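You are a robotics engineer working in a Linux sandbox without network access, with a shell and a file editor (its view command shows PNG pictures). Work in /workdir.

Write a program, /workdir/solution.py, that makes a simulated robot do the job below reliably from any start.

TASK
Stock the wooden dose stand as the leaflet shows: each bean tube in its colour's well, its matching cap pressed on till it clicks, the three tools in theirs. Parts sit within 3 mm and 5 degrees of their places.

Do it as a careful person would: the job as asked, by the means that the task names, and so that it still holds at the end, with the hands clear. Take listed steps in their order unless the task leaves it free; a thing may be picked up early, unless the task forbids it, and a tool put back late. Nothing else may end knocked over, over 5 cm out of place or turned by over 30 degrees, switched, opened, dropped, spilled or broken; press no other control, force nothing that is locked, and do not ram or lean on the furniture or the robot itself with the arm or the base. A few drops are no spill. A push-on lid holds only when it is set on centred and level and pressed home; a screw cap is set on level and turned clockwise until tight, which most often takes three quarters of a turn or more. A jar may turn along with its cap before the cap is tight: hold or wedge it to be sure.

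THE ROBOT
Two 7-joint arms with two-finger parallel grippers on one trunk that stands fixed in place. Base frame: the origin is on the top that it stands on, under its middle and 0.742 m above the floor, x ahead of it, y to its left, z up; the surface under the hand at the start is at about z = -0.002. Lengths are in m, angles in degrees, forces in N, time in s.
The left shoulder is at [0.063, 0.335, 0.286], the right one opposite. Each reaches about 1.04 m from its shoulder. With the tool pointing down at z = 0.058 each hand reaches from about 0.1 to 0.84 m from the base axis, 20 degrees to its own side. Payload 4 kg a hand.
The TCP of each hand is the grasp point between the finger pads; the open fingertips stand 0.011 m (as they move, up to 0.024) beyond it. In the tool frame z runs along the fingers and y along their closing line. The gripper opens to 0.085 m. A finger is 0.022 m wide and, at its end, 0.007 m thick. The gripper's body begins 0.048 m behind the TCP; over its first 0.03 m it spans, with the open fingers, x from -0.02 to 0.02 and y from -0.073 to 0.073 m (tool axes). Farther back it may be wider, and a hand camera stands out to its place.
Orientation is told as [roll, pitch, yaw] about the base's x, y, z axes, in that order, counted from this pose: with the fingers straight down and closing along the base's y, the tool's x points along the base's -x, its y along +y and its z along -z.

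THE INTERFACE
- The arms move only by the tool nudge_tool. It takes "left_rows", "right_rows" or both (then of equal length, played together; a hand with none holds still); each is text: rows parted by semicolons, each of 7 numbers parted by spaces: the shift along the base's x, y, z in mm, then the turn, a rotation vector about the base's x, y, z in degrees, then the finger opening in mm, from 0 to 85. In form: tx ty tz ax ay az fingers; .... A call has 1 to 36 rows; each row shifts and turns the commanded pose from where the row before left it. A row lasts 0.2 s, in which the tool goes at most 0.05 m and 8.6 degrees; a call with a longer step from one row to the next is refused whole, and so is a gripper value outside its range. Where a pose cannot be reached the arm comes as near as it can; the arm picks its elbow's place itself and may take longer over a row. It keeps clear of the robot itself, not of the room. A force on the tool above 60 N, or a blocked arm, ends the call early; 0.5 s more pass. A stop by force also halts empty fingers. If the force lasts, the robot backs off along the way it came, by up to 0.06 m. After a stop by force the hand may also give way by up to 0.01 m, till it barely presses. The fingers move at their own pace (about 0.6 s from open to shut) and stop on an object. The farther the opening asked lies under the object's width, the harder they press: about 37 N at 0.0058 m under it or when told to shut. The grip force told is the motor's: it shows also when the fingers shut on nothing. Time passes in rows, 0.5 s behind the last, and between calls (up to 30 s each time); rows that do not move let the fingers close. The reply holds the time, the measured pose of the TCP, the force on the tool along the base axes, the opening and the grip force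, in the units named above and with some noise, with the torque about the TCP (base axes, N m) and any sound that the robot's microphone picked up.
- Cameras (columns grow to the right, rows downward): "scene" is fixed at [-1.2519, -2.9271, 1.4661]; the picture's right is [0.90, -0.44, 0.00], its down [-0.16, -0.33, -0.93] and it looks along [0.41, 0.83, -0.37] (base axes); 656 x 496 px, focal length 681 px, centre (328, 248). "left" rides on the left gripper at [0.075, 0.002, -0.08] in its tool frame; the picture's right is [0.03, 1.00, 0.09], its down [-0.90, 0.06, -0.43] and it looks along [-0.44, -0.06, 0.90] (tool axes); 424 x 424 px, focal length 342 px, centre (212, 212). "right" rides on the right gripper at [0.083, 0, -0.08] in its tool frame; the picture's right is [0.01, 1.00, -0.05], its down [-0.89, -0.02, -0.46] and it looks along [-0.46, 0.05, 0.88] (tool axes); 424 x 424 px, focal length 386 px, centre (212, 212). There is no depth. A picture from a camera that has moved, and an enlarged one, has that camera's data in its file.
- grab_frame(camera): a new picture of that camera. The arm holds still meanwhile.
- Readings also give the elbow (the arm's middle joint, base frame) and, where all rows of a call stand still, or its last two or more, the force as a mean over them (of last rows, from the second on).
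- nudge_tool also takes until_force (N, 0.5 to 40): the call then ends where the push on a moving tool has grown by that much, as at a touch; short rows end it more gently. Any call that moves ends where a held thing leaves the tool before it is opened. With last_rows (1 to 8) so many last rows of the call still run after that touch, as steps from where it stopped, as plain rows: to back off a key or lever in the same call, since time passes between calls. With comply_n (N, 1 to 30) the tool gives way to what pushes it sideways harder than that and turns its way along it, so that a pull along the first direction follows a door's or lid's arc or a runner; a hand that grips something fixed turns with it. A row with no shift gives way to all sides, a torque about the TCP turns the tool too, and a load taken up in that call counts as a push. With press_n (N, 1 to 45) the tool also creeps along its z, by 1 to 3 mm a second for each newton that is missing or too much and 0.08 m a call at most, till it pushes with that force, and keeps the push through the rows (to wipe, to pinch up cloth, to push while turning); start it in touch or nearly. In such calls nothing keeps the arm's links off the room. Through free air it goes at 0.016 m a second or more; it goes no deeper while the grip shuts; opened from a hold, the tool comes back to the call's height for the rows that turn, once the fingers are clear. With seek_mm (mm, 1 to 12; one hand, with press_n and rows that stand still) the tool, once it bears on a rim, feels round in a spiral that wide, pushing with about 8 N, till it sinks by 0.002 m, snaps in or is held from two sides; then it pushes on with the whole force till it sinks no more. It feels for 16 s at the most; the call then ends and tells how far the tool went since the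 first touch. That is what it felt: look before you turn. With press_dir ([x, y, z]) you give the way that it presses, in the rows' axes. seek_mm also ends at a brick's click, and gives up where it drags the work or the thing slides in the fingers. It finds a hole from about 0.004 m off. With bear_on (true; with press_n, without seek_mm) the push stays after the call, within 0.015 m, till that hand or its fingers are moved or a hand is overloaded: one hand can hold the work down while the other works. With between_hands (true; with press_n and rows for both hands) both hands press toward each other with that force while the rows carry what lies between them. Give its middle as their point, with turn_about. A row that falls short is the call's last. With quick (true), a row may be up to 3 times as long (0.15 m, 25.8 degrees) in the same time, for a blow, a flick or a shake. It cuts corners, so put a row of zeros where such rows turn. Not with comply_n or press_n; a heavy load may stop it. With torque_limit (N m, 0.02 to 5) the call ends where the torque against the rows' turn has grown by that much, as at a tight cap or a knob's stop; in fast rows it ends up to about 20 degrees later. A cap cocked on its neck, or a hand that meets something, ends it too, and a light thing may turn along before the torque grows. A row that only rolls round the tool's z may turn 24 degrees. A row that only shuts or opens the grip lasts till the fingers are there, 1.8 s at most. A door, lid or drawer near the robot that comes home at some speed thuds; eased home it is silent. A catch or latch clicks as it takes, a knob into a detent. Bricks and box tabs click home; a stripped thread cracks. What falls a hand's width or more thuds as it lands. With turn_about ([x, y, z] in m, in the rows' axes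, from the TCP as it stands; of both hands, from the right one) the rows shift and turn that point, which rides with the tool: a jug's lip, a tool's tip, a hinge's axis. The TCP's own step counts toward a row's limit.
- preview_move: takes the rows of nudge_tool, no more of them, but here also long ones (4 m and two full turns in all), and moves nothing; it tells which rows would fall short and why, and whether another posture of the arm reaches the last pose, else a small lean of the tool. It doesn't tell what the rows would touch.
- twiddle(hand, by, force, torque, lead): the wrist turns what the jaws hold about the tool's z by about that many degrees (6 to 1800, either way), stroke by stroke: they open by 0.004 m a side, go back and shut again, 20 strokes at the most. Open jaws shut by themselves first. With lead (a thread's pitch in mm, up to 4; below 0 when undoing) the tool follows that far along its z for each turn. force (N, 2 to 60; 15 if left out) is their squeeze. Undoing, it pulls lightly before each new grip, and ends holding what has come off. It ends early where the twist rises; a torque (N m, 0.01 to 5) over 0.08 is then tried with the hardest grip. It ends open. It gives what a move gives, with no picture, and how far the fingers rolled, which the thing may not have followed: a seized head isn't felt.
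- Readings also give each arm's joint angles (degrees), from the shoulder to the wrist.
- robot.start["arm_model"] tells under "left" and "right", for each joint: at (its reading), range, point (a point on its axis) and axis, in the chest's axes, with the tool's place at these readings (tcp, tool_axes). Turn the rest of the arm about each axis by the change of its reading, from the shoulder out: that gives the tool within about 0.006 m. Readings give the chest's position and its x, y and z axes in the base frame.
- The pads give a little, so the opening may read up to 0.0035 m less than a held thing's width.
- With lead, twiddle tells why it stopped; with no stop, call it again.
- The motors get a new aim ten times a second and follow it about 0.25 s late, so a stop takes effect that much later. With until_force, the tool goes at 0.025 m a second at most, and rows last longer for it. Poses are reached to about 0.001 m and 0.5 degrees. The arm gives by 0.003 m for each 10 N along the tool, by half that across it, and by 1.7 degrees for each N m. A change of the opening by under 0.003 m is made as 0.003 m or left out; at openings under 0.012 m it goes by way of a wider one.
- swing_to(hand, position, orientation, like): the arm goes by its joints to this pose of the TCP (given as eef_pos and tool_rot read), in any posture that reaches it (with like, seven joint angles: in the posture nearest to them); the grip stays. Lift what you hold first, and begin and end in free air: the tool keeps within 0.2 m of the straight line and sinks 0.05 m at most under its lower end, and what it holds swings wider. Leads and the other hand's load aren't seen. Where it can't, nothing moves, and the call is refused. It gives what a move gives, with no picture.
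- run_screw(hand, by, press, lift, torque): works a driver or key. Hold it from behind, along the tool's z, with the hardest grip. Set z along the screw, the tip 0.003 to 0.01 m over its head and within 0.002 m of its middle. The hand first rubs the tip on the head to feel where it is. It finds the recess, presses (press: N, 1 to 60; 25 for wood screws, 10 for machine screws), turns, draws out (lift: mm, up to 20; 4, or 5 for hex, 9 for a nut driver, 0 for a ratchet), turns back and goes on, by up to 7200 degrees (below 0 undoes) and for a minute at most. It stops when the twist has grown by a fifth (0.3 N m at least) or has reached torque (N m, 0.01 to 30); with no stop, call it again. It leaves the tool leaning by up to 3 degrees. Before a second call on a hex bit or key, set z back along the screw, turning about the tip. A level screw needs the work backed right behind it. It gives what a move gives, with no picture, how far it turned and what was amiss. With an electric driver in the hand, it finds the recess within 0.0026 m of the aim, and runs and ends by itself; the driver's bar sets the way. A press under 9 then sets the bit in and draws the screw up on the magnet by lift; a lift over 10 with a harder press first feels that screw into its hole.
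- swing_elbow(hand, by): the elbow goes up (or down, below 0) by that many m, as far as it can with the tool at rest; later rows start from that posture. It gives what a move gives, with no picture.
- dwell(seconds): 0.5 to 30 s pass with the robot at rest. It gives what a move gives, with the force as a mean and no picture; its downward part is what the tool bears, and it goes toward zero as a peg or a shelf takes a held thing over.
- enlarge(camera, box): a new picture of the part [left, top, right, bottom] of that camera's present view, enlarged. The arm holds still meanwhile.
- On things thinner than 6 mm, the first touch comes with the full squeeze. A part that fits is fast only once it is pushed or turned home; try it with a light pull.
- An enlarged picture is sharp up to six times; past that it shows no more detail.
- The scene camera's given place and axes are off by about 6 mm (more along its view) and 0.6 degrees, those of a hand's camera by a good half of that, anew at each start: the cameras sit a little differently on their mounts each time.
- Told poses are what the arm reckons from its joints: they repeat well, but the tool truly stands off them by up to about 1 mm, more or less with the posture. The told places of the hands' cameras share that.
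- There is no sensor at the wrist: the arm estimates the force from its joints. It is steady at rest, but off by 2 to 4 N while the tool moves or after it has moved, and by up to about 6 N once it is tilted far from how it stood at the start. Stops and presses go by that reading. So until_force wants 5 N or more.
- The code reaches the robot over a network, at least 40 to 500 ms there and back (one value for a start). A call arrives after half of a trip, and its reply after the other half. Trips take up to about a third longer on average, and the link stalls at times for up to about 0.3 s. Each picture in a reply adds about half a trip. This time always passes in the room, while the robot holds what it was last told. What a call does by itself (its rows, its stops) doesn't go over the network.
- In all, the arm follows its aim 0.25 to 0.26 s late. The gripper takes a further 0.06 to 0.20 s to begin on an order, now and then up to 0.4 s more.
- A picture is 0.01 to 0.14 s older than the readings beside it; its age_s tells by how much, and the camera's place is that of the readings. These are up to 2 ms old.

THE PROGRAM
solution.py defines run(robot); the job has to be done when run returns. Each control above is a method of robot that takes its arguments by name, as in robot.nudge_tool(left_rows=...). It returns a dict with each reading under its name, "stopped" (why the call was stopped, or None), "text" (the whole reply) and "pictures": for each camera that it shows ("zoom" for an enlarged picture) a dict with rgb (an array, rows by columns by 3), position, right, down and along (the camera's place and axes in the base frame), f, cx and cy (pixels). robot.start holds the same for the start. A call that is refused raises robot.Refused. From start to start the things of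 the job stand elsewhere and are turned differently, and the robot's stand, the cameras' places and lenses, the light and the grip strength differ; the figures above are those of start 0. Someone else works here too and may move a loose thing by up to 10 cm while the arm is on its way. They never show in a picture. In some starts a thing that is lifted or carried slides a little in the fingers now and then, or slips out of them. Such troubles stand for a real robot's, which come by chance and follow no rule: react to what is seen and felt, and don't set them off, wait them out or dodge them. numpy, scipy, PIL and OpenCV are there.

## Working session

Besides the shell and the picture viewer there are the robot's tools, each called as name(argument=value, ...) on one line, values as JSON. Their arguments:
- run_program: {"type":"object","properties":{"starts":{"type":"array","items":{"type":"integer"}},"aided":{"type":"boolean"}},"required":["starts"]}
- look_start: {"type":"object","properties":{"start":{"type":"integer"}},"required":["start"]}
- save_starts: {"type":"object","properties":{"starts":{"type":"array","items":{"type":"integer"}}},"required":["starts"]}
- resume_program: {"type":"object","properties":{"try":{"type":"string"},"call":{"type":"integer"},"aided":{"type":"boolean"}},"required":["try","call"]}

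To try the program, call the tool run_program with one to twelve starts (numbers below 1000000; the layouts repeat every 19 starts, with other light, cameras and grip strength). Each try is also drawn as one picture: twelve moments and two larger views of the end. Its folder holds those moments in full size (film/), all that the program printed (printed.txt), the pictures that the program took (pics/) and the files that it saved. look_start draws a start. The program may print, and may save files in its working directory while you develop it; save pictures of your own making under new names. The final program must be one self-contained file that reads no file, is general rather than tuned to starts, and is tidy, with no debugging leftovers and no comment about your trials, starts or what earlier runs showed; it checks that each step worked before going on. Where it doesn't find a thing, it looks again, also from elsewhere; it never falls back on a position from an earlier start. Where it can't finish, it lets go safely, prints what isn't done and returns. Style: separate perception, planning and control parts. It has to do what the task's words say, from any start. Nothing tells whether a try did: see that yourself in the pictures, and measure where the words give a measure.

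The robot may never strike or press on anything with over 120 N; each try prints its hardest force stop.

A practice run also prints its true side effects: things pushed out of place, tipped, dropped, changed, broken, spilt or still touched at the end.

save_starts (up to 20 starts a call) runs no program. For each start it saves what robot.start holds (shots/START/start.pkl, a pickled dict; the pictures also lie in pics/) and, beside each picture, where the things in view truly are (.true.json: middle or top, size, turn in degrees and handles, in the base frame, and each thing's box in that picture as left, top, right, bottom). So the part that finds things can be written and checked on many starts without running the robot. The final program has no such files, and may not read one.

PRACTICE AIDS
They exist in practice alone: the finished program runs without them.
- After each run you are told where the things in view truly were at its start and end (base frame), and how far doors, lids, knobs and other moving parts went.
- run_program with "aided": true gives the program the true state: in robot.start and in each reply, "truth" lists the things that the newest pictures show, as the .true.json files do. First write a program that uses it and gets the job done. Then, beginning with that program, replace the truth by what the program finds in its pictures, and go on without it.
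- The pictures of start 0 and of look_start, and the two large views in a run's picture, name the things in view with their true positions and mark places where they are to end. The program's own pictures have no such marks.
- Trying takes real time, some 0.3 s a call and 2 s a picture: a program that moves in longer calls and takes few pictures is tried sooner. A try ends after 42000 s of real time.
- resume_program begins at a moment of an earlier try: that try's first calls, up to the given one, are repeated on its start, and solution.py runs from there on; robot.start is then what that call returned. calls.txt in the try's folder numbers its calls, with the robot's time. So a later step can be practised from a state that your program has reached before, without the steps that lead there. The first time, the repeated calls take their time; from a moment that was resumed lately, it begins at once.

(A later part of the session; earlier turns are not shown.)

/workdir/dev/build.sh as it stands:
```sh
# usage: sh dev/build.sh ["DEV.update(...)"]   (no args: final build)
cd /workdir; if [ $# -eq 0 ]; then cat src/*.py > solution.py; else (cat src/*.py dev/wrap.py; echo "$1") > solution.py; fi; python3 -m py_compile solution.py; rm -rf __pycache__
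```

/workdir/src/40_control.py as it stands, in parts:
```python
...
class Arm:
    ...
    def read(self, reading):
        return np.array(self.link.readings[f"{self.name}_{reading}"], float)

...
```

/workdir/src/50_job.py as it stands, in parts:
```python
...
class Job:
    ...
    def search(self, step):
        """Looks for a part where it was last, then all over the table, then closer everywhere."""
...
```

run_program(starts=[40,41,43,44], aided=true)

```text
start 40: the program ran to its end; ended at 1084 s after 800 calls; force stops 0; side effects: none; picture: runs/017_start40/film.png
truly, at the start (base frame, m): bean tube middle [0.43, 0.123, 0.046], turned -8.0 degrees; bean tube middle [0.053, 0.086, 0.046], turned -25.0 degrees; bean tube middle [0.153, 0.092, 0.046], turned 88.0 degrees; bean tube middle [0.122, 0.227, 0.046], turned -143.0 degrees; bean tube middle [0.505, 0.297, 0.046], turned -70.0 degrees; bean tube middle [0.388, 0.337, 0.046], turned -166.0 degrees; bean tube middle [0.568, 0.214, 0.046], turned 18.0 degrees; bean mister middle [0.328, 0.266, 0.041], turned -74.0 degrees; grinder brush middle [0.442, 0.217, 0.055], turned -168.0 degrees; tube cap middle [0.398, -0.094, 0.002], turned 56.0 degrees; tube cap middle [0.378, -0.231, 0.002], turned 84.0 degrees; tube cap middle [0.102, -0.201, 0.002], turned -97.0 degrees; tube cap middle [0.141, -0.074, 0.002], turned -82.0 degrees; tube cap middle [0.313, -0.293, 0.002], turned 35.0 degrees; tube cap middle [0.092, 0.055, 0.002], turned -76.0 degrees; tube cap middle [0.211, -0.422, 0.002], turned 72.0 degrees
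truly, at the end (base frame, m): bean tube middle [0.43, 0.123, 0.046], turned -8.0 degrees; bean tube middle [0.053, 0.086, 0.046], turned -25.0 degrees; bean tube middle [0.153, 0.092, 0.046], turned 88.0 degrees; bean tube middle [0.122, 0.227, 0.046], turned -143.0 degrees; bean tube middle [0.505, 0.297, 0.046], turned -70.0 degrees; bean tube middle [0.388, 0.337, 0.046], turned -166.0 degrees; bean tube middle [0.568, 0.214, 0.046], turned 18.0 degrees; bean mister middle [0.263, -0.03, 0.05], turned 62.0 degrees; grinder brush middle [0.266, -0.086, 0.063], turned 37.0 degrees; dosing funnel middle [0.269, -0.143, 0.043], turned -88.0 degrees; tube cap middle [0.398, -0.094, 0.002], turned 56.0 degrees; tube cap middle [0.378, -0.231, 0.002], turned 84.0 degrees; tube cap middle [0.102, -0.201, 0.002], turned -97.0 degrees; tube cap middle [0.141, -0.074, 0.002], turned -82.0 degrees; tube cap middle [0.313, -0.293, 0.002], turned 35.0 degrees; tube cap middle [0.092, 0.055, 0.002], turned -76.0 degrees

start 41: the program ran to its end; ended at 1334 s after 798 calls; force stops 0; side effects: none; picture: runs/017_start41/film.png
truly, at the start (base frame, m): bean tube middle [0.162, 0.237, 0.049], turned 116.0 degrees; bean tube middle [0.649, 0.392, 0.049], turned -117.0 degrees; bean tube middle [0.459, 0.463, 0.049], turned 65.0 degrees; bean tube middle [0.265, 0.054, 0.049], turned 55.0 degrees; bean tube middle [0.378, 0.452, 0.049], turned 52.0 degrees; bean tube middle [0.464, 0.257, 0.049], turned 168.0 degrees; bean mister middle [0.446, 0.368, 0.045], turned 12.0 degrees; grinder brush middle [0.548, 0.307, 0.058], turned 175.0 degrees; dosing funnel middle [0.537, 0.434, 0.023], turned 37.0 degrees; tube cap middle [0.11, -0.119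, 0.008], turned -173.0 degrees; tube cap middle [0.225, -0.034, 0.008], turned 149.0 degrees; tube cap middle [0.186, -0.113, 0.008], turned -145.0 degrees; tube cap middle [0.448, -0.241, 0.008], turned 72.0 degrees; tube cap middle [0.482, -0.046, 0.008], turned -51.0 degrees; tube cap middle [0.421, -0.166, 0.008], turned -66.0 degrees; tube cap middle [0.129, -0.256, 0.008], turned 33.0 degrees
truly, at the end (base frame, m): bean tube middle [0.162, 0.237, 0.049], turned 116.0 degrees; bean tube middle [0.649, 0.392, 0.049], turned -117.0 degrees; bean tube middle [0.459, 0.463, 0.049], turned 65.0 degrees; bean tube middle [0.265, 0.054, 0.049], turned 55.0 degrees; bean tube middle [0.378, 0.452, 0.049], turned 52.0 degrees; bean tube middle [0.464, 0.257, 0.049], turned 168.0 degrees; bean mister middle [0.355, 0.082, 0.054], turned 118.0 degrees; grinder brush middle [0.351, 0.029, 0.066], turned 91.0 degrees; dosing funnel middle [0.347, -0.026, 0.047], turned 59.0 degrees; tube cap middle [0.11, -0.119, 0.008], turned -173.0 degrees; tube cap middle [0.225, -0.034, 0.008], turned 149.0 degrees; tube cap middle [0.186, -0.113, 0.008], turned -145.0 degrees; tube cap middle [0.448, -0.241, 0.008], turned 72.0 degrees; tube cap middle [0.482, -0.046, 0.008], turned -51.0 degrees; tube cap middle [0.421, -0.166, 0.008], turned -66.0 degrees; tube cap middle [0.129, -0.256, 0.008], turned 33.0 degrees

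start 43: the program ran to its end; ended at 1114 s after 815 calls; force stops 0; side effects: none; picture: runs/017_start43/film.png
truly, at the start (base frame, m): bean tube middle [0.176, 0.106, 0.05], turned 133.0 degrees; bean tube middle [0.649, 0.242, 0.05], turned 85.0 degrees; bean tube middle [0.429, 0.094, 0.05], turned -48.0 degrees; bean tube middle [0.58, 0.247, 0.05], turned -91.0 degrees; bean tube middle [0.2, 0.275, 0.05], turned -5.0 degrees; bean tube middle [0.483, 0.21, 0.05], turned 129.0 degrees; bean mister middle [0.385, 0.334, 0.045], turned 124.0 degrees; grinder brush middle [0.495, 0.281, 0.059], turned 74.0 degrees; dosing funnel middle [0.432, 0.401, 0.023], turned 156.0 degrees; tube cap middle [0.472, -0.313, 0.007], turned -149.0 degrees; tube cap middle [0.265, -0.185, 0.007], turned -70.0 degrees; tube cap middle [0.277, -0.235, 0.007], turned -151.0 degrees; tube cap middle [0.03, -0.118, 0.007], turned -63.0 degrees; tube cap middle [0.43, -0.102, 0.007], turned -122.0 degrees; leaflet middle [0.601, -0.045, 0.132], turned -91.0 degrees; dose stand middle [0.318, 0.034, 0.02], turned -92.0 degrees
truly, at the end (base frame, m): bean tube middle [0.176, 0.106, 0.05], turned 133.0 degrees; bean tube middle [0.649, 0.242, 0.05], turned 85.0 degrees; bean tube middle [0.429, 0.094, 0.05], turned -48.0 degrees; bean tube middle [0.58, 0.247, 0.05], turned -91.0 degrees; bean tube middle [0.2, 0.275, 0.05], turned -5.0 degrees; bean tube middle [0.483, 0.21, 0.05], turned 129.0 degrees; bean mister middle [0.292, 0.035, 0.054], turned 63.0 degrees; grinder brush middle [0.29, -0.021, 0.068], turned -141.0 degrees; dosing funnel middle [0.288, -0.076, 0.047], turned 21.0 degrees; tube cap middle [0.472, -0.313, 0.007], turned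 -149.0 degrees; tube cap middle [0.265, -0.185, 0.007], turned -70.0 degrees; tube cap middle [0.167, -0.079, 0.007], turned 104.0 degrees; tube cap middle [0.277, -0.235, 0.007], turned -151.0 degrees; tube cap middle [0.03, -0.118, 0.007], turned -63.0 degrees; tube cap middle [0.43, -0.102, 0.007], turned -122.0 degrees

start 44: the program ran to its end; ended at 1138 s after 811 calls; force stops 0; side effects: none; picture: runs/017_start44/film.png
truly, at the start (base frame, m): bean tube middle [0.473, -0.031, 0.046], turned 180.0 degrees; bean tube middle [0.447, 0.189, 0.046], turned 31.0 degrees; bean tube middle [0.241, 0.172, 0.046], turned -30.0 degrees; bean tube middle [0.186, 0.181, 0.046], turned -173.0 degrees; bean tube middle [0.271, 0.247, 0.046], turned 151.0 degrees; bean tube middle [0.356, 0.262, 0.046], turned 11.0 degrees; bean tube middle [0.431, 0.446, 0.046], turned 158.0 degrees; bean mister middle [0.391, 0.388, 0.042], turned 27.0 degrees; grinder brush middle [0.492, 0.327, 0.054], turned -131.0 degrees; dosing funnel middle [0.192, 0.368, 0.02], turned -87.0 degrees; tube cap middle [0.251, -0.113, 0.005], turned 50.0 degrees; tube cap middle [0.46, -0.218, 0.005], turned -60.0 degrees; tube cap middle [0.259, -0.168, 0.005], turned 95.0 degrees; tube cap middle [0.244, 0.002, 0.005], turned 89.0 degrees; tube cap middle [0.177, 0.125, 0.005], turned -94.0 degrees; tube cap middle [0.373, -0.136, 0.005], turned 0.0 degrees
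truly, at the end (base frame, m): bean tube middle [0.473, -0.031, 0.046], turned 180.0 degrees; bean tube middle [0.447, 0.189, 0.046], turned 31.0 degrees; bean tube middle [0.241, 0.172, 0.046], turned -30.0 degrees; bean tube middle [0.186, 0.181, 0.046], turned -173.0 degrees; bean tube middle [0.271, 0.247, 0.046], turned 151.0 degrees; bean tube middle [0.356, 0.262, 0.046], turned 11.0 degrees; bean tube middle [0.431, 0.446, 0.046], turned 158.0 degrees; bean mister middle [0.329, 0.078, 0.05], turned 7.0 degrees; grinder brush middle [0.336, 0.025, 0.063], turned 126.0 degrees; dosing funnel middle [0.341, -0.029, 0.044], turned 62.0 degrees; tube cap middle [0.251, -0.113, 0.005], turned 50.0 degrees; tube cap middle [0.46, -0.218, 0.005], turned -60.0 degrees; tube cap middle [0.259, -0.168, 0.005], turned 95.0 degrees; tube cap middle [0.244, 0.002, 0.005], turned 89.0 degrees; tube cap middle [0.177, 0.125, 0.005], turned -94.0 degrees; tube cap middle [0.373, -0.136, 0.005], turned 0.0 degrees
```

```bash
cd /workdir && rm -rf runs/*/pics; python3 dev/sm.py '017*'; cat > dev/ins.py <<'E'
import sys,re,glob,collections
C=collections.defaultdict(list)
for f in sorted(glob.glob(f'/workdir/runs/{sys.argv[1]}/log.txt')):
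    for b in re.split(r'\n(?=complete |finish )',open(f).read())[1:]:
        name=b.split()[1]
        for i in re.split(r'\n *insert t=',b)[1:]:
            i=re.split(r'\n *(?:follow|lay_over|fetch|search)',i)[0]; n=i.count('feel '); 
            if n: C[name[:-1]].append(n)
            if n>=int(sys.argv[2]) or 'SLID' in i and len(sys.argv)>3:
                L=[re.sub(r'\s+',' ',l).replace('[ ','[').replace(' ]',']').replace('true-seen','e').replace('foot-seat','fs').strip() for l in i.split('\n')[1:] if 'approach' not in l]
                print(f[-15:-8],name,' / '.join(L).replace('feel True off','F').replace('lineup','L').replace('foot ','').replace('sight ',''))
for k,v in C.items(): print(k,len(v),sorted(collections.Counter(v).items()))
E
python3 dev/ins.py '017*' 2 s
```

```text
## 017_start40 The stand is stocked. | END calls 800 pics 114 cpu 70 real 837 MB 478
  funnel9:lay_over2,stand v3  brush8:lay_over2,stand v  mister7:lay_over2
## 017_start41 The stand is stocked. | END calls 798 pics 114 cpu 99 real 1031 MB 485
  explore:stand v  funnel9:lay_over2,stand v  brush8:SLID,lay_over2,stand v3  mister7:lay_over2,stand v
## 017_start43 The stand is stocked. | END calls 815 pics 114 cpu 71 real 875 MB 479
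  funnel9:lay_over2  brush8:lay_over2  mister7:lay_over2
## 017_start44 The stand is stocked. | END calls 811 pics 114 cpu 74 real 882 MB 479
  funnel9:lay_over2,stand v  brush8:lay_over2  mister7:lay_over2
start41 brush8 v52 SLID [1.7 -0. 0.] 0.7deg e [1.2 0.3 1.2] tilt 0 fs [0.9 0.3 38.9] / L 4 [-0.1 -0.2 0.6] [-0.2 0.2 0.] / F [-0.2 -0.1 7.9]
funnel 20 [(1, 20)]
brush 20 [(1, 20)]
mister 20 [(1, 20)]
```

```bash
cd /workdir && grep -h "stand v" runs/017*/log.txt | tr -s ' ' | tr '\n' ';'; echo; grep -h lineup runs/017*/log.txt | tr -s ' ' | awk '{print $2}' | sort | uniq -c; grep -h lineup runs/017*41/log.txt | tr -s ' ' | head -8; grep -h "feel" runs/017*41/log.txt | tr -s ' '| tr '\n' ';'; sh dev/build.sh "DEV.update(steps=[0,1,2,5,6,7,14,15,16],offset=.003,drop=.6)"
```

```text
 stand v20-20 True moved 2.6; stand v30-30 True moved 2.2; stand v44-44 True moved 1.2; stand v62-62 True moved 2.7; stand v14-17 True moved 1.2; stand v20-20 True moved 1.6; stand v62-62 True moved 3.2; stand v76-76 True moved 1.5; stand v80-80 True moved 1.6; stand v84-84 True moved 3.4; stand v20-20 True moved 1.2;
     10 1
      4 2
     46 4
 lineup 1 foot [ 0.1 0.1 -0.2] [ 0.1 -0. 0.1]
 lineup 4 foot [-0.2 -0.7 -0.5] [ 0.2 -0.2 -0.1]
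 lineup 2 foot [0.2 0.3 0.4] [-0.2 0.1 -0.2]
 lineup 1 foot [ 0.3 -0. -0.2] [-0.4 -0. -0.2]
 lineup 4 foot [0.5 0.2 0.3] [-0.2 -0.3 -0.2]
 lineup 4 foot [-0.1 -0.2 0.6] [-0.2 0.2 0. ]
 lineup 4 foot [-0.3 -0.5 0. ] [0.1 0.3 0. ]
 lineup 1 foot [-0. -0.5 -0.4] [0. 0.2 0.1]
 feel False off [-0.3 0.2 -0.2]; feel True off [ 0.1 -0.5 22.9]; feel False off [0.3 0.7 0. ]; feel True off [ 0.3 0.4 22.9]; feel True off [ 0.7 -0.4 8.3]; feel True off [ 0.3 -0.5 15.5]; feel True off [-0.1 0.5 8.7]; feel True off [0.1 0.3 8.6]; feel True off [-0.1 -0.1 15.8]; feel True off [ 0.3 -0.2 8.7]; feel True off [ 0.1 -0.2 8.7]; feel True off [-0.2 -0.1 7.9]; feel True off [-0.5 -0.8 15. ]; feel True off [-0. -0.1 8.6]; feel True off [-0.3 -0.1 8. ]; feel True off [-0.6 0.9 14.9]; feel True off [ 0.1 -0.4 7.9]; feel True off [-0.1 0.2 7.7]; feel True off [0.2 0.3 7.9]; feel True off [ 0.3 0.2 15.2]; feel True off [ 0.4 -0.2 6.7]; feel True off [0.2 0.3 7.8]; feel True off [ 0.4 -0.5 15.3]; feel True off [-0.3 0.1 7.7]; feel True off [ 0.8 -0.2 7.9];
```

run_program(starts=[45,46,47,48], aided=true)

```text
start 45: the program ran to its end; ended at 3816 s after 2313 calls; force stops 0; side effects: none; picture: runs/018_start45/film.png
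truly, at the start (base frame, m): bean tube middle [0.592, 0.257, 0.047], turned -53.0 degrees; bean tube middle [0.47, 0.017, 0.047], turned 9.0 degrees; bean tube middle [0.473, 0.185, 0.047], turned -23.0 degrees; bean tube middle [0.218, -0.001, 0.047], turned -74.0 degrees; bean tube middle [0.327, 0.397, 0.047], turned 159.0 degrees; bean tube middle [0.187, 0.146, 0.047], turned -52.0 degrees; bean mister middle [0.402, 0.333, 0.042], turned -142.0 degrees; grinder brush middle [0.507, 0.271, 0.056], turned -144.0 degrees; dosing funnel middle [0.66, 0.36, 0.02], turned 30.0 degrees; tube cap middle [0.449, -0.208, 0.004], turned 149.0 degrees; tube cap middle [0.338, -0.257, 0.004], turned 180.0 degrees; tube cap middle [0.514, -0.269, 0.004], turned 2.0 degrees; tube cap middle [0.143, -0.064, 0.004], turned -26.0 degrees; tube cap middle [0.304, -0.189, 0.004], turned 61.0 degrees; tube cap middle [0.272, -0.241, 0.004], turned -69.0 degrees; tube holder middle [0.4, 0.306, 0.007], turned -94.0 degrees
truly, at the end (base frame, m): bean tube middle [0.399, 0.129, 0.059], turned -148.0 degrees; bean tube middle [0.4, 0.074, 0.059], turned -53.0 degrees; bean tube middle [0.401, 0.018, 0.059], turned 12.0 degrees; bean tube middle [0.473, 0.185, 0.047], turned -23.0 degrees; bean tube middle [0.218, -0.001, 0.047], turned -74.0 degrees; bean tube middle [0.327, 0.397, 0.047], turned 159.0 degrees; bean tube middle [0.187, 0.146, 0.047], turned -52.0 degrees; bean mister middle [0.336, 0.016, 0.051], turned -165.0 degrees; grinder brush middle [0.338, -0.04, 0.064], turned -35.0 degrees; dosing funnel middle [0.619, 0.29, 0.014], turned 2.0 degrees; tube cap middle [0.399, 0.129, 0.109], turned 104.0 degrees; tube cap middle [0.401, 0.018, 0.109], turned 18.0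 degrees; tube cap middle [0.143, -0.064, 0.004], turned -26.0 degrees; tube cap middle [0.304, -0.189, 0.004], turned 61.0 degrees; tube cap middle [0.272, -0.241, 0.004], turned -69.0 degrees

start 46: the program ran to its end; ended at 14769 s after 8824 calls; force stops 0; side effects: none; picture: runs/018_start46/film.png
truly, at the start (base frame, m): bean tube middle [0.157, 0.221, 0.04], turned -171.0 degrees; bean tube middle [0.445, 0.028, 0.04], turned 104.0 degrees; bean tube middle [0.394, 0.341, 0.04], turned -110.0 degrees; bean tube middle [0.4, 0.061, 0.04], turned 131.0 degrees; bean tube middle [0.449, 0.133, 0.04], turned -146.0 degrees; bean tube middle [0.091, 0.226, 0.04], turned -15.0 degrees; bean tube middle [0.181, 0.135, 0.04], turned -31.0 degrees; bean mister middle [0.378, 0.264, 0.036], turned -125.0 degrees; grinder brush middle [0.485, 0.212, 0.048], turned -143.0 degrees; dosing funnel middle [0.36, 0.143, 0.014], turned -78.0 degrees; tube cap middle [0.156, 0.055, -0.002], turned 81.0 degrees; tube cap middle [0.097, -0.155, -0.002], turned -99.0 degrees; tube cap middle [0.192, -0.053, -0.002], turned -103.0 degrees; tube cap middle [0.379, -0.282, -0.002], turned 166.0 degrees; leaflet middle [0.567, -0.092, 0.132], turned -96.0 degrees; tube holder middle [0.379, 0.237, 0.001], turned -90.0 degrees
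truly, at the end (base frame, m): bean tube middle [0.122, 0.253, 0.003], turned 172.0 degrees; bean tube middle [0.336, 0.016, 0.052], turned 92.0 degrees; bean tube middle [0.591, 0.313, 0.04], turned -14.0 degrees; bean tube middle [0.273, -0.254, 0.003], turned 36.0 degrees; bean tube middle [0.449, 0.133, 0.04], turned -145.0 degrees; bean tube middle [0.084, 0.228, 0.04], turned -22.0 degrees; bean tube middle [0.181, 0.135, 0.04], turned -31.0 degrees; bean mister middle [0.268, -0.031, 0.044], turned -121.0 degrees; grinder brush middle [0.262, -0.084, 0.057], turned 89.0 degrees; dosing funnel middle [0.257, -0.138, 0.037], turned -113.0 degrees; tube cap middle [0.156, 0.055, -0.002], turned 81.0 degrees; tube cap middle [0.419, -0.361, -0.002], turned 162.0 degrees; tube cap middle [0.192, -0.053, -0.002], turned -103.0 degrees; tube cap middle [0.379, -0.282, -0.002], turned 166.0 degrees

start 47: the program ran to its end; ended at 4899 s after 3063 calls; force stops 0; side effects: none; picture: runs/018_start47/film.png
truly, at the start (base frame, m): bean tube middle [0.363, 0.362, 0.042], turned -139.0 degrees; bean tube middle [0.147, 0.022, 0.042], turned 3.0 degrees; bean tube middle [0.582, 0.292, 0.042], turned 142.0 degrees; bean tube middle [0.16, 0.342, 0.042], turned 46.0 degrees; bean tube middle [0.097, 0.108, 0.042], turned -168.0 degrees; bean tube middle [0.44, 0.363, 0.042], turned -61.0 degrees; bean tube middle [0.403, 0.044, 0.042], turned -96.0 degrees; bean mister middle [0.338, 0.296, 0.038], turned 19.0 degrees; grinder brush middle [0.449, 0.256, 0.05], turned -148.0 degrees; dosing funnel middle [0.14, 0.225, 0.016], turned -96.0 degrees; tube cap middle [0.169, -0.247, 0.001], turned -129.0 degrees; tube cap middle [0.391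, -0.065, 0.001], turned -70.0 degrees; tube cap middle [0.286, -0.243, 0.001], turned -159.0 degrees; tube cap middle [0.44, -0.213, 0.001], turned -73.0 degrees; tube cap middle [0.405, -0.169, 0.001], turned -63.0 degrees; tube cap middle [0.541, -0.28, 0.001], turned 13.0 degrees
truly, at the end (base frame, m): bean tube middle [0.417, 0.349, 0.019], turned -145.0 degrees; bean tube middle [0.321, 0.056, 0.054], turned -25.0 degrees; bean tube middle [0.323, 0.003, 0.054], turned 149.0 degrees; bean tube middle [0.43, 0.003, 0.042], turned -62.0 degrees; bean tube middle [0.097, 0.108, 0.042], turned -168.0 degrees; bean tube middle [0.442, 0.365, 0.042], turned -58.0 degrees; bean mister middle [0.261, 0.0, 0.046], turned 75.0 degrees; grinder brush middle [0.262, -0.053, 0.059], turned 65.0 degrees; dosing funnel middle [0.264, -0.107, 0.04], turned -131.0 degrees; tube cap middle [0.169, -0.247, 0.001], turned -129.0 degrees; tube cap middle [0.323, 0.003, 0.102], turned -177.0 degrees; tube cap middle [0.44, -0.213, 0.001], turned -73.0 degrees; tube cap middle [0.405, -0.169, 0.001], turned -63.0 degrees; tube cap middle [0.541, -0.28, 0.001], turned 13.0 degrees

start 48: the program ran to its end; ended at 2688 s after 1709 calls; force stops 0; side effects: none; picture: runs/018_start48/film.png
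truly, at the start (base frame, m): bean tube middle [0.458, 0.178, 0.047], turned 8.0 degrees; bean tube middle [0.445, 0.105, 0.047], turned 136.0 degrees; bean tube middle [0.38, 0.395, 0.047], turned -88.0 degrees; bean tube middle [0.43, 0.41, 0.047], turned -58.0 degrees; bean tube middle [0.534, 0.31, 0.047], turned 115.0 degrees; bean tube middle [0.125, 0.239, 0.047], turned 20.0 degrees; bean tube middle [0.159, 0.126, 0.047], turned -39.0 degrees; bean mister middle [0.37, 0.318, 0.043], turned -24.0 degrees; grinder brush middle [0.481, 0.279, 0.056], turned -19.0 degrees; dosing funnel middle [0.244, 0.378, 0.022], turned -154.0 degrees; tube cap middle [0.218, -0.23, 0.006], turned -21.0 degrees; tube cap middle [0.456, -0.014, 0.006], turned -148.0 degrees; tube cap middle [0.474, -0.242, 0.006], turned 89.0 degrees; tube cap middle [0.353, -0.159, 0.006], turned -140.0 degrees; tube cap middle [0.155, -0.313, 0.006], turned 143.0 degrees; tube cap middle [0.282, -0.254, 0.006], turned -52.0 degrees
truly, at the end (base frame, m): bean tube middle [0.364, 0.123, 0.06], turned -153.0 degrees; bean tube middle [0.369, 0.07, 0.06], turned -30.0 degrees; bean tube middle [0.373, 0.016, 0.06], turned -46.0 degrees; bean tube middle [0.43, 0.41, 0.047], turned -58.0 degrees; bean tube middle [0.534, 0.31, 0.047], turned 115.0 degrees; bean tube middle [0.125, 0.239, 0.047], turned 20.0 degrees; bean tube middle [0.159, 0.126, 0.047], turned -39.0 degrees; bean mister middle [0.31, 0.012, 0.052], turned 68.0 degrees; grinder brush middle [0.315, -0.042, 0.064], turned 45.0 degrees; dosing funnel middle [0.319, -0.095, 0.045], turned 150.0 degrees; tube cap middle [0.369, 0.07, 0.107], turned 177.0 degrees; tube cap middle [0.373, 0.016, 0.107], turned -174.0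 degrees; tube cap middle [0.353, -0.159, 0.006], turned -140.0 degrees; tube cap middle [0.155, -0.313, 0.006], turned 143.0 degrees; tube cap middle [0.282, -0.254, 0.006], turned -52.0 degrees
```

```bash
cd /workdir; rm -rf runs/*/pics; df -h . | tail -1; python3 dev/sm.py '018*'; python3 dev/ins.py '018*' 9
```

```text
/dev/vda        252G  5.5G   76G   7% /
## 018_start45 Not done: funnel | END calls 2313 pics 408 cpu 641 real 2902 MB 490
  tube0:stand v  cap0:DEVDROP,search  cap1:DEVDROP,search  cap2:SEEK,DEVDROP,search  funnel9:slipped,search7,make_room4,tour6,no way2,stand v2  brush8:DEVDROP,search,lay_over,stand v2  mister7:DEVDROP,search2,make_room,lay_over2,tour,stand v3  funnel9:search2,tour,stand v2
## 018_start46 Not done: red tube, red cap, orange cap, yellow cap | END calls 8824 pics 1575 cpu 2172 real 10708 MB 479
  tube0:DEVDROP,search24,make_room14,tour22,reach4  tube1:stand v  tube2:DEVDROP,search18,make_room2,lay_over,tour14  brush8:SLID2,DEVDROP,search2,lay_over,tour,not seen,stand v3  mister7:SLID2,DEVDROP,search3,make_room7,lay_over,stand v  tube0:search21,make_room19,tour21,stand v2,reach2  tube2:SLID,DEVDROP,search2,make_room2,lay_over2,stand v  cap2:SLID4,DEVDROP,search7,make_room3,lay_over10,tour2,met some,stand v3  finish:lay_over
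## 018_start47 Not done: red tube, red cap | END calls 3063 pics 547 cpu 668 real 3544 MB 479
  tube0:DEVDROP,search5,tour4  tube1:DEVDROP,search,stand v  tube2:DEVDROP,search3,make_room3,lay_over2,tour2  cap2:DEVDROP,search  brush8:SLID3,DEVDROP,search,make_room,lay_over,stand v  mister7:SLID3,DEVDROP,search2,make_room3,lay_over,tour2,no way,stand v  tube0:search12,tour11
## 018_start48 The stand is stocked. | END calls 1709 pics 250 cpu 242 real 1999 MB 479
  tube0:DEVDROP,search5,make_room,lay_over2,tour4,not seen  tube1:SLID,DEVDROP,search  tube2:SLID  cap0:DEVDROP,search  cap1:SLID,DEVDROP,search2,make_room3,no way  cap2:DEVDROP,search,lay_over  funnel9:stand v  brush8:SLID6,SEEK4,DEVDROP,search,lay_over2,stand v2  mister7:DEVDROP,search
tube 10 [(1, 7), (2, 1), (3, 1), (5, 1)]
cap 15 [(1, 5), (2, 1), (3, 1), (6, 1), (8, 7)]
brush 5 [(1, 2), (2, 1), (4, 1), (8, 1)]
mister 4 [(1, 1), (2, 1), (3, 1), (5, 1)]
funnel 3 [(1, 1), (2, 1), (3, 1)]
```

```bash
cd /workdir; cat > dev/ep.py <<'E'
import sys,re,glob
# ep.py run step [occurrence] [from] [count]: compact log of one step
f=glob.glob(f'/workdir/runs/{sys.argv[1].replace("_","*start")}/log.txt')[0]
B=[b for b in re.split(r'\n(?=complete |finish )',open(f).read()) if b.split()[1]==sys.argv[2]]
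a=[int(x) for x in sys.argv[3:]]+[0,0,40][len(sys.argv)-3:]
L=[re.sub(r' t=\S+','',re.sub(r'\s+',' ',l)).replace('[ ','[').replace(' ]',']').replace('true-seen','e').replace('approach -> ','>').replace('foot-seat','fs').replace(' '+sys.argv[2],'').strip()[:150] for l in B[a[0]].split('\n') if not re.search(r'drift|insert -> False|went since|lineup',l)]
print(len(L),' / '.join(L[a[1]:a[1]+a[2]]))
E
python3 dev/ep.py 018_46 tube0 0 0 60; echo; python3 dev/ep.py 018_47 tube0 0 0 40; echo; python3 dev/ep.py 018_48 tube0 0 0 60
```

```text
214 complete / fetch / >left [-216. -24.] m0.97 o0.045 / follow v18-18 True 1.02 moved [0.6 0.4 -0.] e [1.1 -0.6 0.6] tilt 0 / follow v19-19 True 0.99 moved [-0.5 -0. -0.] e [1.6 -0.6 0.6] tilt 0 / insert / DEVDROP@[0.251 0.133 0.099] ax[-0. -0. 1.] / red tube: dev drop / search / find v20-23 0.73@[0.121 0.254 0.003] ax[0.08 1. 0.] e [-0.2 -1. -0.3] tilt 90 6s / find v24-27 0.81@[0.122 0.254 0.003] ax[0.08 1. 0.] e [-0.6 -0.9 0.3] tilt 90 6s / fetch / > / fetch -> False / make_room / >right [-185. -24.] m0.88 o0.000 stroke [0.018 -0.001 0.] / feel False off [-0.1 0.3 3.5] / red tube: the fingertips did not find it / search / find v28-31 0.68@[0.119 0.255 0.002] ax[0.2 0.98 0.01] e [1.8 -1.3 0.7] tilt 90 5s / tour / find v32-41 0.63@[0.337 0.066 0.021] ax[0.27 0.35 0.89] e [62.8 -4.6 18.8] tilt 0 10s / find v42-45 0.21@[0.342 0.07 0.052] ax[-0. 0. 1.] e [58.5 -9.4 -12.] tilt 0 6s / search / find v46-49 0.68@[0.122 0.273 0.003] ax[-0.12 -0.99 0.] e [-0.7 -19.3 0.2] tilt 90 6s / tour / find v50-59 0.66@[0.119 0.255 0.002] ax[0.19 0.98 0.] e [2.3 -1.5 0.5] tilt 90 10s / find v60-63 0.69@[0.121 0.253 0.005] ax[0.08 0.99 -0.09] e [-0.1 1.3 -2.] tilt 90 6s / fetch / > / fetch -> False / make_room / >right [-185. -24.] m0.77 o0.000 stroke [0.018 -0.001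 0.] / feel False off [0.4 0.1 1.2] / red tube: the fingertips did not find it / search / find v64-67 0.70@[0.119 0.255 0.002] ax[0.19 0.98 0.01] e [1.9 -2. 0.6] tilt 90 5s / tour / find v68-77 0.66@[0.119 0.255 0.003] ax[0.18 0.98 0.] e [2.1 -2.3 0.4] tilt 90 10s / find v78-81 0.70@[0.121 0.252 0.005] ax[0.07 0.99 -0.1] e [-0.4 0.6 -2.4] tilt 90 5s / fetch / > / fetch -> False / make_room / red tube: out of reach / search / find v82-85 0.68@[0.119 0.255 0.003] ax[0.2 0.98 0.] e [1.7 -2.1 0.5] tilt 90 5s / tour / find v86-95 0.65@[0.119 0.255 0.003] ax[0.18 0.98 0.] e [2.3 -2.3 0.4] tilt 90 9s / find v96-99 0.69@[0.121 0.252 0.005] ax[0.07 0.99 -0.1] e [-0.3 0.6 -2.1] tilt 90 5s / fetch / > / fetch -> False / make_room / red tube: out of reach / search / find v100-103 0.68@[0.119 0.255 0.002] ax[0.2 0.98 0.] e [1.9 -2.2 0.6] tilt 90 7s / tour / find v104-113 0.64@[0.337 0.066 0.021] ax[0.27 0.36 0.89] e [62.7 -4.5 18.8] tilt 0 10s / find v114-117 0.22@[0.341 0.07 0.052] ax[-0. 0. 1.] e [58.6 -9.2 -12.1] tilt 0 6s

40 complete / fetch / >left [-174. -0.] m1.24 o0.045 / follow v18-18 True 1.02 moved [-0.4 -0.1 -0.] e [-0.2 1.4 -0.1] tilt 0 / follow v19-19 True 1.02 moved [-0.3 -0.1 0.] e [0.1 1.5 -0.1] tilt 0 / insert / DEVDROP@[0.364 0.358 0.111] ax[-0. 0.01 1.] / red tube: dev drop / search / find v20-23 0.42@[0.42 0.348 0.017] ax[0.75 -0.49 0.45] e [-3.1 1.5 1.5] tilt 72 4s / tour / find v24-33 0.56@[0.317 0.105 0.042] ax[0.26 0.38 0.89] e [86. -61.4 -0.] tilt 0 8s / find v34-37 0.35@[0.308 0.108 0.031] ax[0.57 0.11 0.81] e [95.2 -64.1 11.] tilt 0 5s / search / find v38-41 0.20@[0.317 0.111 0.055] ax[0. 0. 1.] e [85.8 -66.8 -12.7] tilt 0 6s / tour / find v42-51 0.58@[0.321 0.104 0.036] ax[0.05 0.39 0.92] e [82.4 -60.1 5.6] tilt 0 9s / find v52-55 0.22@[0.308 0.108 0.031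] ax[0.6 0.1 0.79] e [94.8 -64.4 10.7] tilt 0 6s / search / find v56-59 0.22@[0.321 0.107 0.034] ax[-0.28 0.54 0.79] e [81.8 -63.4 8.4] tilt 0 6s / tour / find v60-69 0.58@[0.305 0.108 0.023] ax[0.62 0.13 0.78] e [98.3 -63.7 19.3] tilt 0 9s / find v70-73 0.20@[0.316 0.109 0.055] ax[-0. 0. 1.] e [87.4 -64.7 -12.8] tilt 0 5s / search / find v74-77 0.28@[0.316 0.11 0.054] ax[0. 0. 1.] e [86.5 -66.2 -12.4] tilt 0 6s / tour / find v78-87 0.54@[0.318 0.103 0.03] ax[0.01 0.5 0.86] e [84.7 -58.7 12.] tilt 0 8s / find v88-91 0.22@[0.416 0.332 0.028] ax[-1. -0.09 0.] e [1.4 17.3 -9.3] tilt 72 6s / find v92-95 0.22@[0.275 0.111 0.058] ax[0.83 -0.31 -0.46] e [127.9 -66.6 -15.9] tilt 0 3s / find v96-99 0.40@[0.42 0.348 0.016] ax[0.74 -0.51 0.45] e [-3.5 1.4 2.6] tilt 72 4s / find v100-103 0.02@[0.497 0.007 0.042] ax[-0. 0. 1.] e [-93.9 36.8 0.2] tilt 0 2s / find v104-107 0.26@[0.315 0.1 0.035] ax[-0.11 -0.87 0.47] e [87.8 -55.7 7.4] tilt 0 5s / find v108-108 0.00@[0.316 0.109 0.055] ax[0. 0. 1.] e [86.6 -65.3 -12.9] tilt 0 0s / find v109-112 0.07@[0.191 -0.244 0.042] ax[0. 0. 1.] e [-44.4 265.8 0.3] tilt 0 8s / find v113-116 0.47@[0.418 0.347 0.019] ax[0.8 -0.47 0.38] e [-1.5 1.6 0.1] tilt 72 5s / find v117-119 0.00@[0.498 0.01 0.042] ax[-0. 0. 1.] e [-94.6 34.3 0.1] tilt 0 2s / find v120-123 0.08@[0.183 -0.265 0.017] ax[0.39 -0.76 0.52] e [-36.2 287.5 25.4] tilt 0 4s / find v124-127 0.00@[0.316 0.109 0.055] ax[0. 0. 1.] e [86.6 -65.3 -12.9] tilt 0 3s / find v128-131 0.00@[0.316 0.109 0.055] ax[0. 0. 1.] e [86.6 -65.3 -12.9] tilt 0 2s / search -> False

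65 complete / fetch / >left [-246. -0.] m1.28 o0.045 / follow v18-18 True 0.93 moved [-0.1 -0.2 -0.] e [-0.2 -0.9 -0.8] tilt 0 / follow v19-19 True 1.01 moved [-0.3 -0.2 -0.] e [0.1 -0.7 -0.8] tilt 0 / insert / DEVDROP@[0.374 0.129 0.104] ax[-0. 0. 1.] / red tube: dev drop / search / find v20-23 0.65@[0.463 0.122 0.011] ax[0.78 -0.63 0.] e [-1.2 0.5 0.4] tilt 90 5s / tour / find v24-33 0.65@[0.366 0.117 0.036] ax[0.03 0.39 0.92] e [75.6 -15.3 10.5] tilt 0 8s / find v34-37 0.28@[0.363 0.131 0.034] ax[-0.02 -0.56 0.83] e [78.8 -29.3 12.5] tilt 0 5s / search / find v38-41 0.63@[0.464 0.123 0.011] ax[0.76 -0.65 0.] e [-1.5 0.3 0.3] tilt 90 6s / tour / find v42-51 0.64@[0.362 0.117 0.035] ax[0.19 0.46 0.87] e [79.6 -15.2 11.6] tilt 0 9s / find v52-55 0.28@[0.363 0.132 0.035] ax[-0.03 -0.56 0.83] e [78.6 -29.6 12.4] tilt 0 5s / search / find v56-59 0.65@[0.463 0.122 0.011] ax[0.78 -0.62 0.] e [-1. 0.8 0.4] tilt 90 6s / tour / find v60-69 0.64@[0.362 0.117 0.035] ax[0.21 0.46 0.86] e [79.7 -15.2 11.7] tilt 0 9s / find v70-73 0.29@[0.363 0.132 0.034] ax[-0.03 -0.56 0.83] e [78.7 -29.6 12.6] tilt 0 5s / search / find v74-77 0.61@[0.464 0.123 0.011] ax[0.75 -0.66 0.] e [-1.6 0.1 0.3] tilt 90 5s / tour / find v78-87 0.63@[0.463 0.123 0.011] ax[0.76 -0.65 0.01] e [-1.3 0.1 0.2] tilt 90 9s / find v88-91 0.67@[0.463 0.123 0.01] ax[0.76 -0.65 0.01] e [-1.2 0.2 0.6] tilt 90 5s / fetch / > / fetch -> False / make_room / > / fetch tube1 / >left [-84. -0.] m1.25 o0.045 / follow tube1 v92-92 True 1.04 moved [-0.3 0.2 -0.] e [-0.7 -0.5 -1.4] tilt 0 / follow tube1 v93-93 True 1.12 moved [-0.2 0.3 -0.1] e [-0.5 -0.8 -1.4] tilt 0 / lay_over / >left [-216. 0.] m2.54 o0.035 / feel True off [0.2 0.3 16.1] / find v94-97 1.38 tube1@[0.141 -0.172 0.048] ax[-0. 0. 1.] e [-0.7 -0.3 -0.6] tilt 0 0s / fetch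 / >right [-40. -0.] m-0.97 o0.045 / follow v98-98 True 0.96 moved [0.3 -0.1 0.1] e [-1.5 0.3 0.5] tilt 90 [0.756 -0.654 0.004] / follow v99-99 True 0.84 moved [0.2 -0.3 0.] e [-1.8 0.6 0.5] tilt 90 [0.759 -0.651 0.003] / insert / > / lay_over / >right [60. 0.] m1.35 o0.035 / feel True off [1.2 0.3 14.2] / find v100-103 0.78@[0.486 -0.331 0.011] ax[0.5 0.87 0.01] e [-0.6 -1. 0.2] tilt 90 4s / fetch / >right [60. 36.] m0.22 o0.045 / follow v104-104 True 0.89 moved [-0.3 0.3 -0.1] e [-0.3 -1.3 0.2] tilt 90 [0.501 0.866 0.006] / follow v105-105 True 1.05 moved [-0. 0.2 -0.1] e [-0.3 -1.4 0.4] tilt 90 [0.5 0.866 0.007] / insert / >right [-234. -53.] m0.67 o0.035 / sight v106 adj [-0. 0. -0.8] 0.0deg e [-0. -0.2 -0.8] tilt 0 fs [-1.3 -0.1 39.6] / >right [-234. -53.] m0.75 o0.035 / OFFSET [1.3 1.5 -1.7]
```

```bash
cd /workdir && for a in "018_45 funnel9 0 0 60" "018_45 mister7 0 4 32" "018_46 tube2 0 4 40" "018_46 brush8 0 4 34" "018_46 mister7 0 4 50"; do python3 dev/ep.py $a; echo; done | sed 's/fetch \/ > \/ fetch -> False/NOPICK/g'
```

```text
78 complete / fetch / >left [-252. -0.] m1.26 o0.067 / follow v77-77 True 1.01 moved [-0.2 -0.2 0.1] e [-0.8 -0.3 -0.] tilt 0 / follow v78-78 True 0.91 moved [-0.4 -0.7 0.2] e [-0.4 0.3 -0.3] tilt 0 / insert / TEXT ['heard: thud', 'stopped in row 9 (left hand): the held thing left the tool; the commanded pose is now the measured one'] F [0.0, -1.0, 0.7] / funnel: it slipped out of the fingers / search / find v79-82 0.65@[0.62 0.29 0.014] ax[-0.05 -0.94 0.34] e [-1.3 0.2 -0.3] tilt 70 7s / tour / find v83-92 0.57@[0.281 -0.244 0.02] ax[0. 0. -1.] e [338.4 534.3 -5.9] tilt 70 16s / find v93-96 0.40@[0.276 -0.244 0.02] ax[0. -0. -1.] e [343.3 534. -5.9] tilt 70 5s / search / find v97-100 0.37@[0.324 -0.049 0.057] ax[-0.91 -0.23 0.34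] e [295.2 339.5 -42.6] tilt 70 9s / tour / find v101-110 0.56@[0.329 -0.096 0.056] ax[-0.94 -0.03 0.34] e [289.8 386.2 -42.1] tilt 70 14s / find v111-114 0.17@[0.325 -0.083 0.057] ax[-0.94 -0.05 0.34] e [293.7 373.3 -42.6] tilt 70 7s / search / find v115-118 0.31@[0.243 -0.193 0.02] ax[0. 0. -1.] e [376.3 482.7 -6.] tilt 70 8s / tour / find v119-128 0.49@[0.327 -0.04 0.056] ax[-0.94 -0.02 0.33] e [292. 330.1 -42.3] tilt 70 12s / find v129-132 0.33@[0.308 -0.186 0.02] ax[-0. 0. -1.] e [311.4 475.8 -5.7] tilt 70 11s / stand v133-136 True moved 1.4 / find v133-136 0.31@[0.34 0.072 0.062] ax[0. -0. -1.] e [279.1 218.4 -48.1] tilt 70 9s / find v137-140 0.26@[0.142 -0.066 0.02] ax[-0. -0. -1.] e [477. 355.9 -5.8] tilt 70 7s / find v141-144 0.36@[0.402 -0.108 0.062] ax[-0. -0. -1.] e [216.5 398.3 -48.1] tilt 70 7s / find v145-148 0.28@[0.266 0.268 0.047] ax[0.03 0.47 0.88] e [352.6 21.7 -32.6] tilt 70 6s / find v149-152 0.30@[0.743 0.289 0.014] ax[-0.43 0.84 0.34] e [-124. 0.7 -0.5] tilt 70 6s / find v153-156 0.40@[0.312 -0.202 0.02] ax[-0. 0. -1.] e [306.8 491.5 -5.9] tilt 70 9s / find v157-160 0.46@[-0.031 -0.4 0.096] ax[-0.46 0.03 0.89] e [650.2 690.2 -82.] tilt 70 6s / find v161-164 0.32@[0.561 -0.549 0.02] ax[0. -0. -1.] e [58.1 839.1 -6.1] tilt 70 7s / find v165-168 0.42@[0.459 0.272 0.012] ax[0.44 -0.21 -0.88] e [159.9 17.7 1.5] tilt 70 8s / find v169-172 0.77@[0.621 0.29 0.014] ax[-0.05 -0.94 0.34] e [-1.6 -0. -0.1] tilt 70 9s / find v173-176 0.63@[0.62 0.29 0.014] ax[-0.04 -0.94 0.34] e [-1.2 0.2 -0.3] tilt 70 6s / NOPICK / make_room / > / make_room -> False / funnel: there is no way to take it / search / find v177-180 0.55@[0.512 0.325 0.02] ax[-0.05 0.34 -0.94] e [107.4 -34.8 -5.7] tilt 70 7s / tour / find v181-190 0.47@[0.34 0.13 0.062] ax[-0. 0. -1.] e [279. 159.7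 -47.9] tilt 70 14s / find v191-194 0.67@[0.623 0.289 0.014] ax[-0.13 -0.93 0.33] e [-4.4 0.5 -0.4] tilt 70 8s / find v195-198 0.50@[0.62 0.29 0.014] ax[-0.04 -0.94 0.34] e [-1.4 0.1 -0.4] tilt 70 5s / NOPICK / make_room / > / make_room -> False / funnel: there is no way to take it / search / find v199-202 0.48@[0.625 0.289 0.014] ax[-0.17 -0.93 0.34] e [-6.4 1.3 -0.5] tilt 70 8s / tour / find v203-212 0.49@[0.34 0.13 0.062] ax[-0. 0. -1.] e [279. 159.8 -47.9] tilt 70 12s / find v213-216 0.69@[0.623 0.29 0.015] ax[-0.13 -0.93 0.34] e [-4.1 0.5 -0.5] tilt 70 7s

83 fetch / >left [-210. -0.] m1.29 o0.035 / follow v300-300 True 1.04 moved [0.4 0.5 -0.] e [-5.7 2.9 -15.6] tilt 0 / follow v301-301 True 0.75 moved [3.2 -1.8 -0.] e [-8.9 4.8 -15.6] tilt 0 / fetch / >left [-210. -0.] m1.29 o0.035 / follow v302-302 True 1.05 moved [-3. 1.6 -0.] e [-5.9 3.1 -15.6] tilt 0 / follow v303-303 True 0.71 moved [3.5 -1.3 -0.] e [-9.4 4.4 -15.5] tilt 0 / insert / DEVDROP@[0.336 0.015 0.1] ax[0. -0. 1.] / mister: dev drop / search / find v304-307 0.45@[0.331 0.261 0.028] ax[-0.99 0.16 0.] e [27.3 -270.2 18.1] tilt 90 6s / find v304-307 0.40 funnel9@[0.334 0.074 0.062] ax[-0. 0. -1.] e [285. 216.1 -48.] tilt 70 7s / tour / stand v314-317 True moved 1.9 / find v308-317 1.04@[0.359 -0.009 0.047] ax[0.63 -0.78 0.] e [-1. 0. -0.6] tilt 90 5s / find v308-317 0.50 funnel9@[0.363 0.016 0.056] ax[-0.77 -0.55 0.33] e [255.6 274.4 -42.2] tilt 70 12s / find v318-321 1.03@[0.358 -0.01 0.046] ax[0.63 -0.78 0.] e [-0.2 0.5 -0.1] tilt 90 2s / NOPICK / make_room / >left [-111. -0.] m1.27 o0.000 stroke [0.019 -0.023 0.] / feel False off [0.2 -0.3 3.5] / mister: the fingertips did not find it / search / stand v322-325 True moved 1.6 / find v322-325 0.82@[0.358 -0.009 0.046] ax[0.62 -0.78 0.] e [-0.1 0.2 0.]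 tilt 90 6s / find v322-325 0.43 funnel9@[0.338 0.072 0.062] ax[0. 0. -1.] e [281. 218.1 -48.1] tilt 70 9s / find v326-329 0.92@[0.358 -0.01 0.046] ax[0.62 -0.78 0.] e [-0.1 0.6 0.] tilt 90 2s / fetch

186 follow v435-435 True 1.10 moved [-0.1 0.3 0.] e [1.2 -0.9 0.9] tilt 0 / insert / TEXT ['heard: thud'] F [-0.5, 0.4, -1.1] / DEVDROP@[0.409 0.126 0.173] ax[-0.01 0. 1.] / yellow tube: dev drop / search / follow tube3 v436-439 False 0.00 moved [0. 0. 0.] e [39.8 21.6 -36.2] tilt 90 / find v436-439 0.40 tube0@[0.122 0.253 0.003] ax[-0.03 1. 0.] e [-0.8 0.4 0.3] tilt 90 5s / find v436-439 0.93@[0.437 0.083 0.003] ax[0.47 -0.88 0.] e [0.6 0.2 0.4] tilt 90 3s / find v436-439 0.77 tube3@[0.435 0.018 0.002] ax[0.36 -0.93 0.01] e [-0.4 -0.5 0.9] tilt 90 8s / find v440-443 0.79@[0.438 0.083 0.002] ax[0.48 -0.88 0.] e [0.4 0.1 0.5] tilt 90 3s / NOPICK / make_room / >left [-91. -0.] m1.72 o0.000 stroke [-0.019 0.035 0.] / feel True off [-0.7 0.2 3.7] / find v444-447 0.74@[0.418 0.118 0.003] ax[0.48 -0.88 0.] e [0.5 0.2 0.5] tilt 90 3s / fetch / >left [-61. 12.] m-2.07 o0.035 / follow v448-448 True 0.97 moved [-0. 0. -0.] e [0.5 0.1 0.5] tilt 90 [0.48 -0.877 0.003] / follow v449-449 False 0.26 moved [0. 0. 0.] e [0.5 0.1 0.5] tilt 90 [0.48 -0.877 0.003] / search / find v450-453 0.43 tube0@[0.121 0.253 0.003] ax[0. 1. 0.] e [0.5 -0.1 0.3] tilt 90 7s / find v450-453 0.75@[0.418 0.118 0.003] ax[0.48 -0.88 0.] e [0.7 0.1 0.3] tilt 90 5s / find v454-457 0.60@[0.418 0.118 0.002] ax[0.48 -0.88 0.] e [0.5 0.2 0.6] tilt 90 3s / fetch / >left [-61. 12.] m-2.08 o0.035 / follow v458-458 True 0.99 moved [0. -0.1 0.] e [0.5 0.3 0.5] tilt 90 [0.48 -0.877 0.003] / follow v459-459 False 0.25 moved [0. 0. 0.] e [0.5 0.3 0.5] tilt 90 [0.48 -0.877 0.003] / search / find v460-463 0.41 tube0@[0.122 0.253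 0.003] ax[-0.01 1. 0.] e [-0.5 0.1 0.3] tilt 90 6s / find v460-463 0.73@[0.419 0.119 0.003] ax[0.42 -0.9 -0.12] e [0.4 -0.9 -0.4] tilt 90 5s / find v464-467 0.58@[0.419 0.116 0.002] ax[0.46 -0.88 0.13] e [-0. 1.9 0.9] tilt 90 4s / NOPICK / make_room / > / fetch tube3

56 follow v811-811 True 1.20 moved [0.1 0.6 -0.1] e [0.8 -0.3 1.1] tilt 0 / insert / DEVDROP@[0.479 0.201 0.163] ax[-0. -0.01 1.] / brush: dev drop / search / find v812-815 0.32@[0.371 0.049 0.026] ax[0.07 -0.97 -0.23] e [237.5 170.2 -27.8] tilt 89 7s / tour / stand v822-825 True moved 1.6 / find v816-825 0.52@[0.292 -0.167 0.037] ax[-0.99 0.1 0.02] e [316.2 386.4 -38.6] tilt 89 12s / find v826-829 0.05@[0.365 0.05 0.037] ax[-0.09 -1. 0.02] e [242.7 169.1 -39.2] tilt 89 5s / find v830-833 1.44@[0.606 0.219 -0.003] ax[0.99 -0.1 0.02] e [1.6 -0.5 1.4] tilt 89 3s / find v834-837 1.27@[0.607 0.219 -0.004] ax[0.99 -0.1 0.02] e [1. -0.4 1.7] tilt 89 1s / fetch / >right [-186. 24.] m-0.74 o0.034 / follow v838-838 True 1.37 moved [0.1 -0.8 0.1] e [0.8 0.4 1.6] tilt 89 [0.995 -0.102 0.018] / follow v839-839 True 1.29 moved [0.1 0. 0.1] e [0.7 0.4 1.5] tilt 89 [0.995 -0.099 0.019] / insert / > / lay_over / >right [48. 23.] m1.94 o0.024 / feel True off [-0.1 0.9 14.3] / find v840-843 1.26@[0.38 -0.454 -0.003] ax[-0.7 -0.71 0.02] e [-0.4 0.4 1.1] tilt 89 1s / fetch / >right [45. -45.] m0.74 o0.034 / follow v844-844 True 1.29 moved [2.1 3.5 -0.1] e [-2.5 -3.2 1.3] tilt 89 [-0.664 -0.748 0.022] / fetch / >right [48. -45.] m0.75 o0.034 / follow v845-845 True 1.27 moved [0.7 0.6 -0.] e [-3.2 -3.7 1.3] tilt 89 [-0.664 -0.748 0.023] / follow v846-846 True 0.99 moved [2.3 2.1 0.3] e [-5.4 -5.8 1.] tilt 89 [-0.662 -0.749 0.021] / fetch / >right [49. -45.] m0.74 o0.034 / follow v847-847 True 1.26 moved [-3.3 -2.8 -0.2] e [-2.2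 -2.9 1.1] tilt 89 [-0.664 -0.748 0.023] / fetch / >right [48. -45.] m0.75 o0.034

96 follow v858-858 True 1.22 moved [-0.5 -0.3 -0.] e [0.8 0.9 0.8] tilt 0 / insert / TEXT ['heard: thud'] F [0.2, -1.7, 0.1] / DEVDROP@[0.32 0.088 0.119] ax[-0. -0.01 1.] / mister: dev drop / search / find v859-862 1.17@[0.382 0.174 -0.002] ax[1. 0.05 0.] e [1.5 0.9 1.] tilt 90 5s / find v863-866 1.26@[0.382 0.175 -0.002] ax[1. 0.05 0.] e [0.8 0.1 1.] tilt 90 1s / NOPICK / make_room / >right [3. -0.] m1.16 o0.000 stroke [-0.04 -0.002 0.] / feel False off [-0.4 0.5 3.7] / mister: the fingertips did not find it / search / find v867-870 1.13@[0.382 0.174 -0.002] ax[1. 0.05 0.] e [1.2 0.6 0.5] tilt 90 4s / find v871-874 1.12@[0.382 0.174 -0.002] ax[1. 0.05 0.] e [0.9 0.8 -0.1] tilt 90 1s / NOPICK / make_room / >right [3. -0.] m1.18 o0.000 stroke [-0.04 -0.002 0.] / feel True off [-0.7 1. 3.5] / find v875-878 1.07@[0.379 0.175 -0.002] ax[1. 0.05 -0.] e [1.2 -0.8 0.] tilt 90 1s / NOPICK / make_room / >left [-177. -0.] m1.18 o0.000 stroke [-0.04 -0.002 0.] / feel True off [-0.6 0.3 4.] / find v879-882 1.07@[0.376 0.174 -0.002] ax[1. 0.05 0.] e [1.6 -0.5 0.3] tilt 90 1s / NOPICK / make_room / >left [-117. -12.] m0.48 o0.000 stroke [-0.04 -0.002 0.] / feel True off [-0.3 0. 4.] / find v883-886 1.23@[0.34 0.173 -0.002] ax[1. 0.05 0.] e [0.9 -0.2 0.1] tilt 90 1s / NOPICK / make_room / >right [-87. -12.] m1.38 o0.000 stroke [0.001 -0.018 0.] / feel False off [-0.5 1.3 3.2] / mister: the fingertips did not find it / search / find v887-890 0.98@[0.34 0.173 -0.002] ax[1. 0.05 0.] e [1.2 -0.4 0.5] tilt 90 5s / find v891-894 1.07@[0.34 0.173 -0.002] ax[1. 0.05 -0.] e [0.9 -0.3 -0.] tilt 90 1s / fetch
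```

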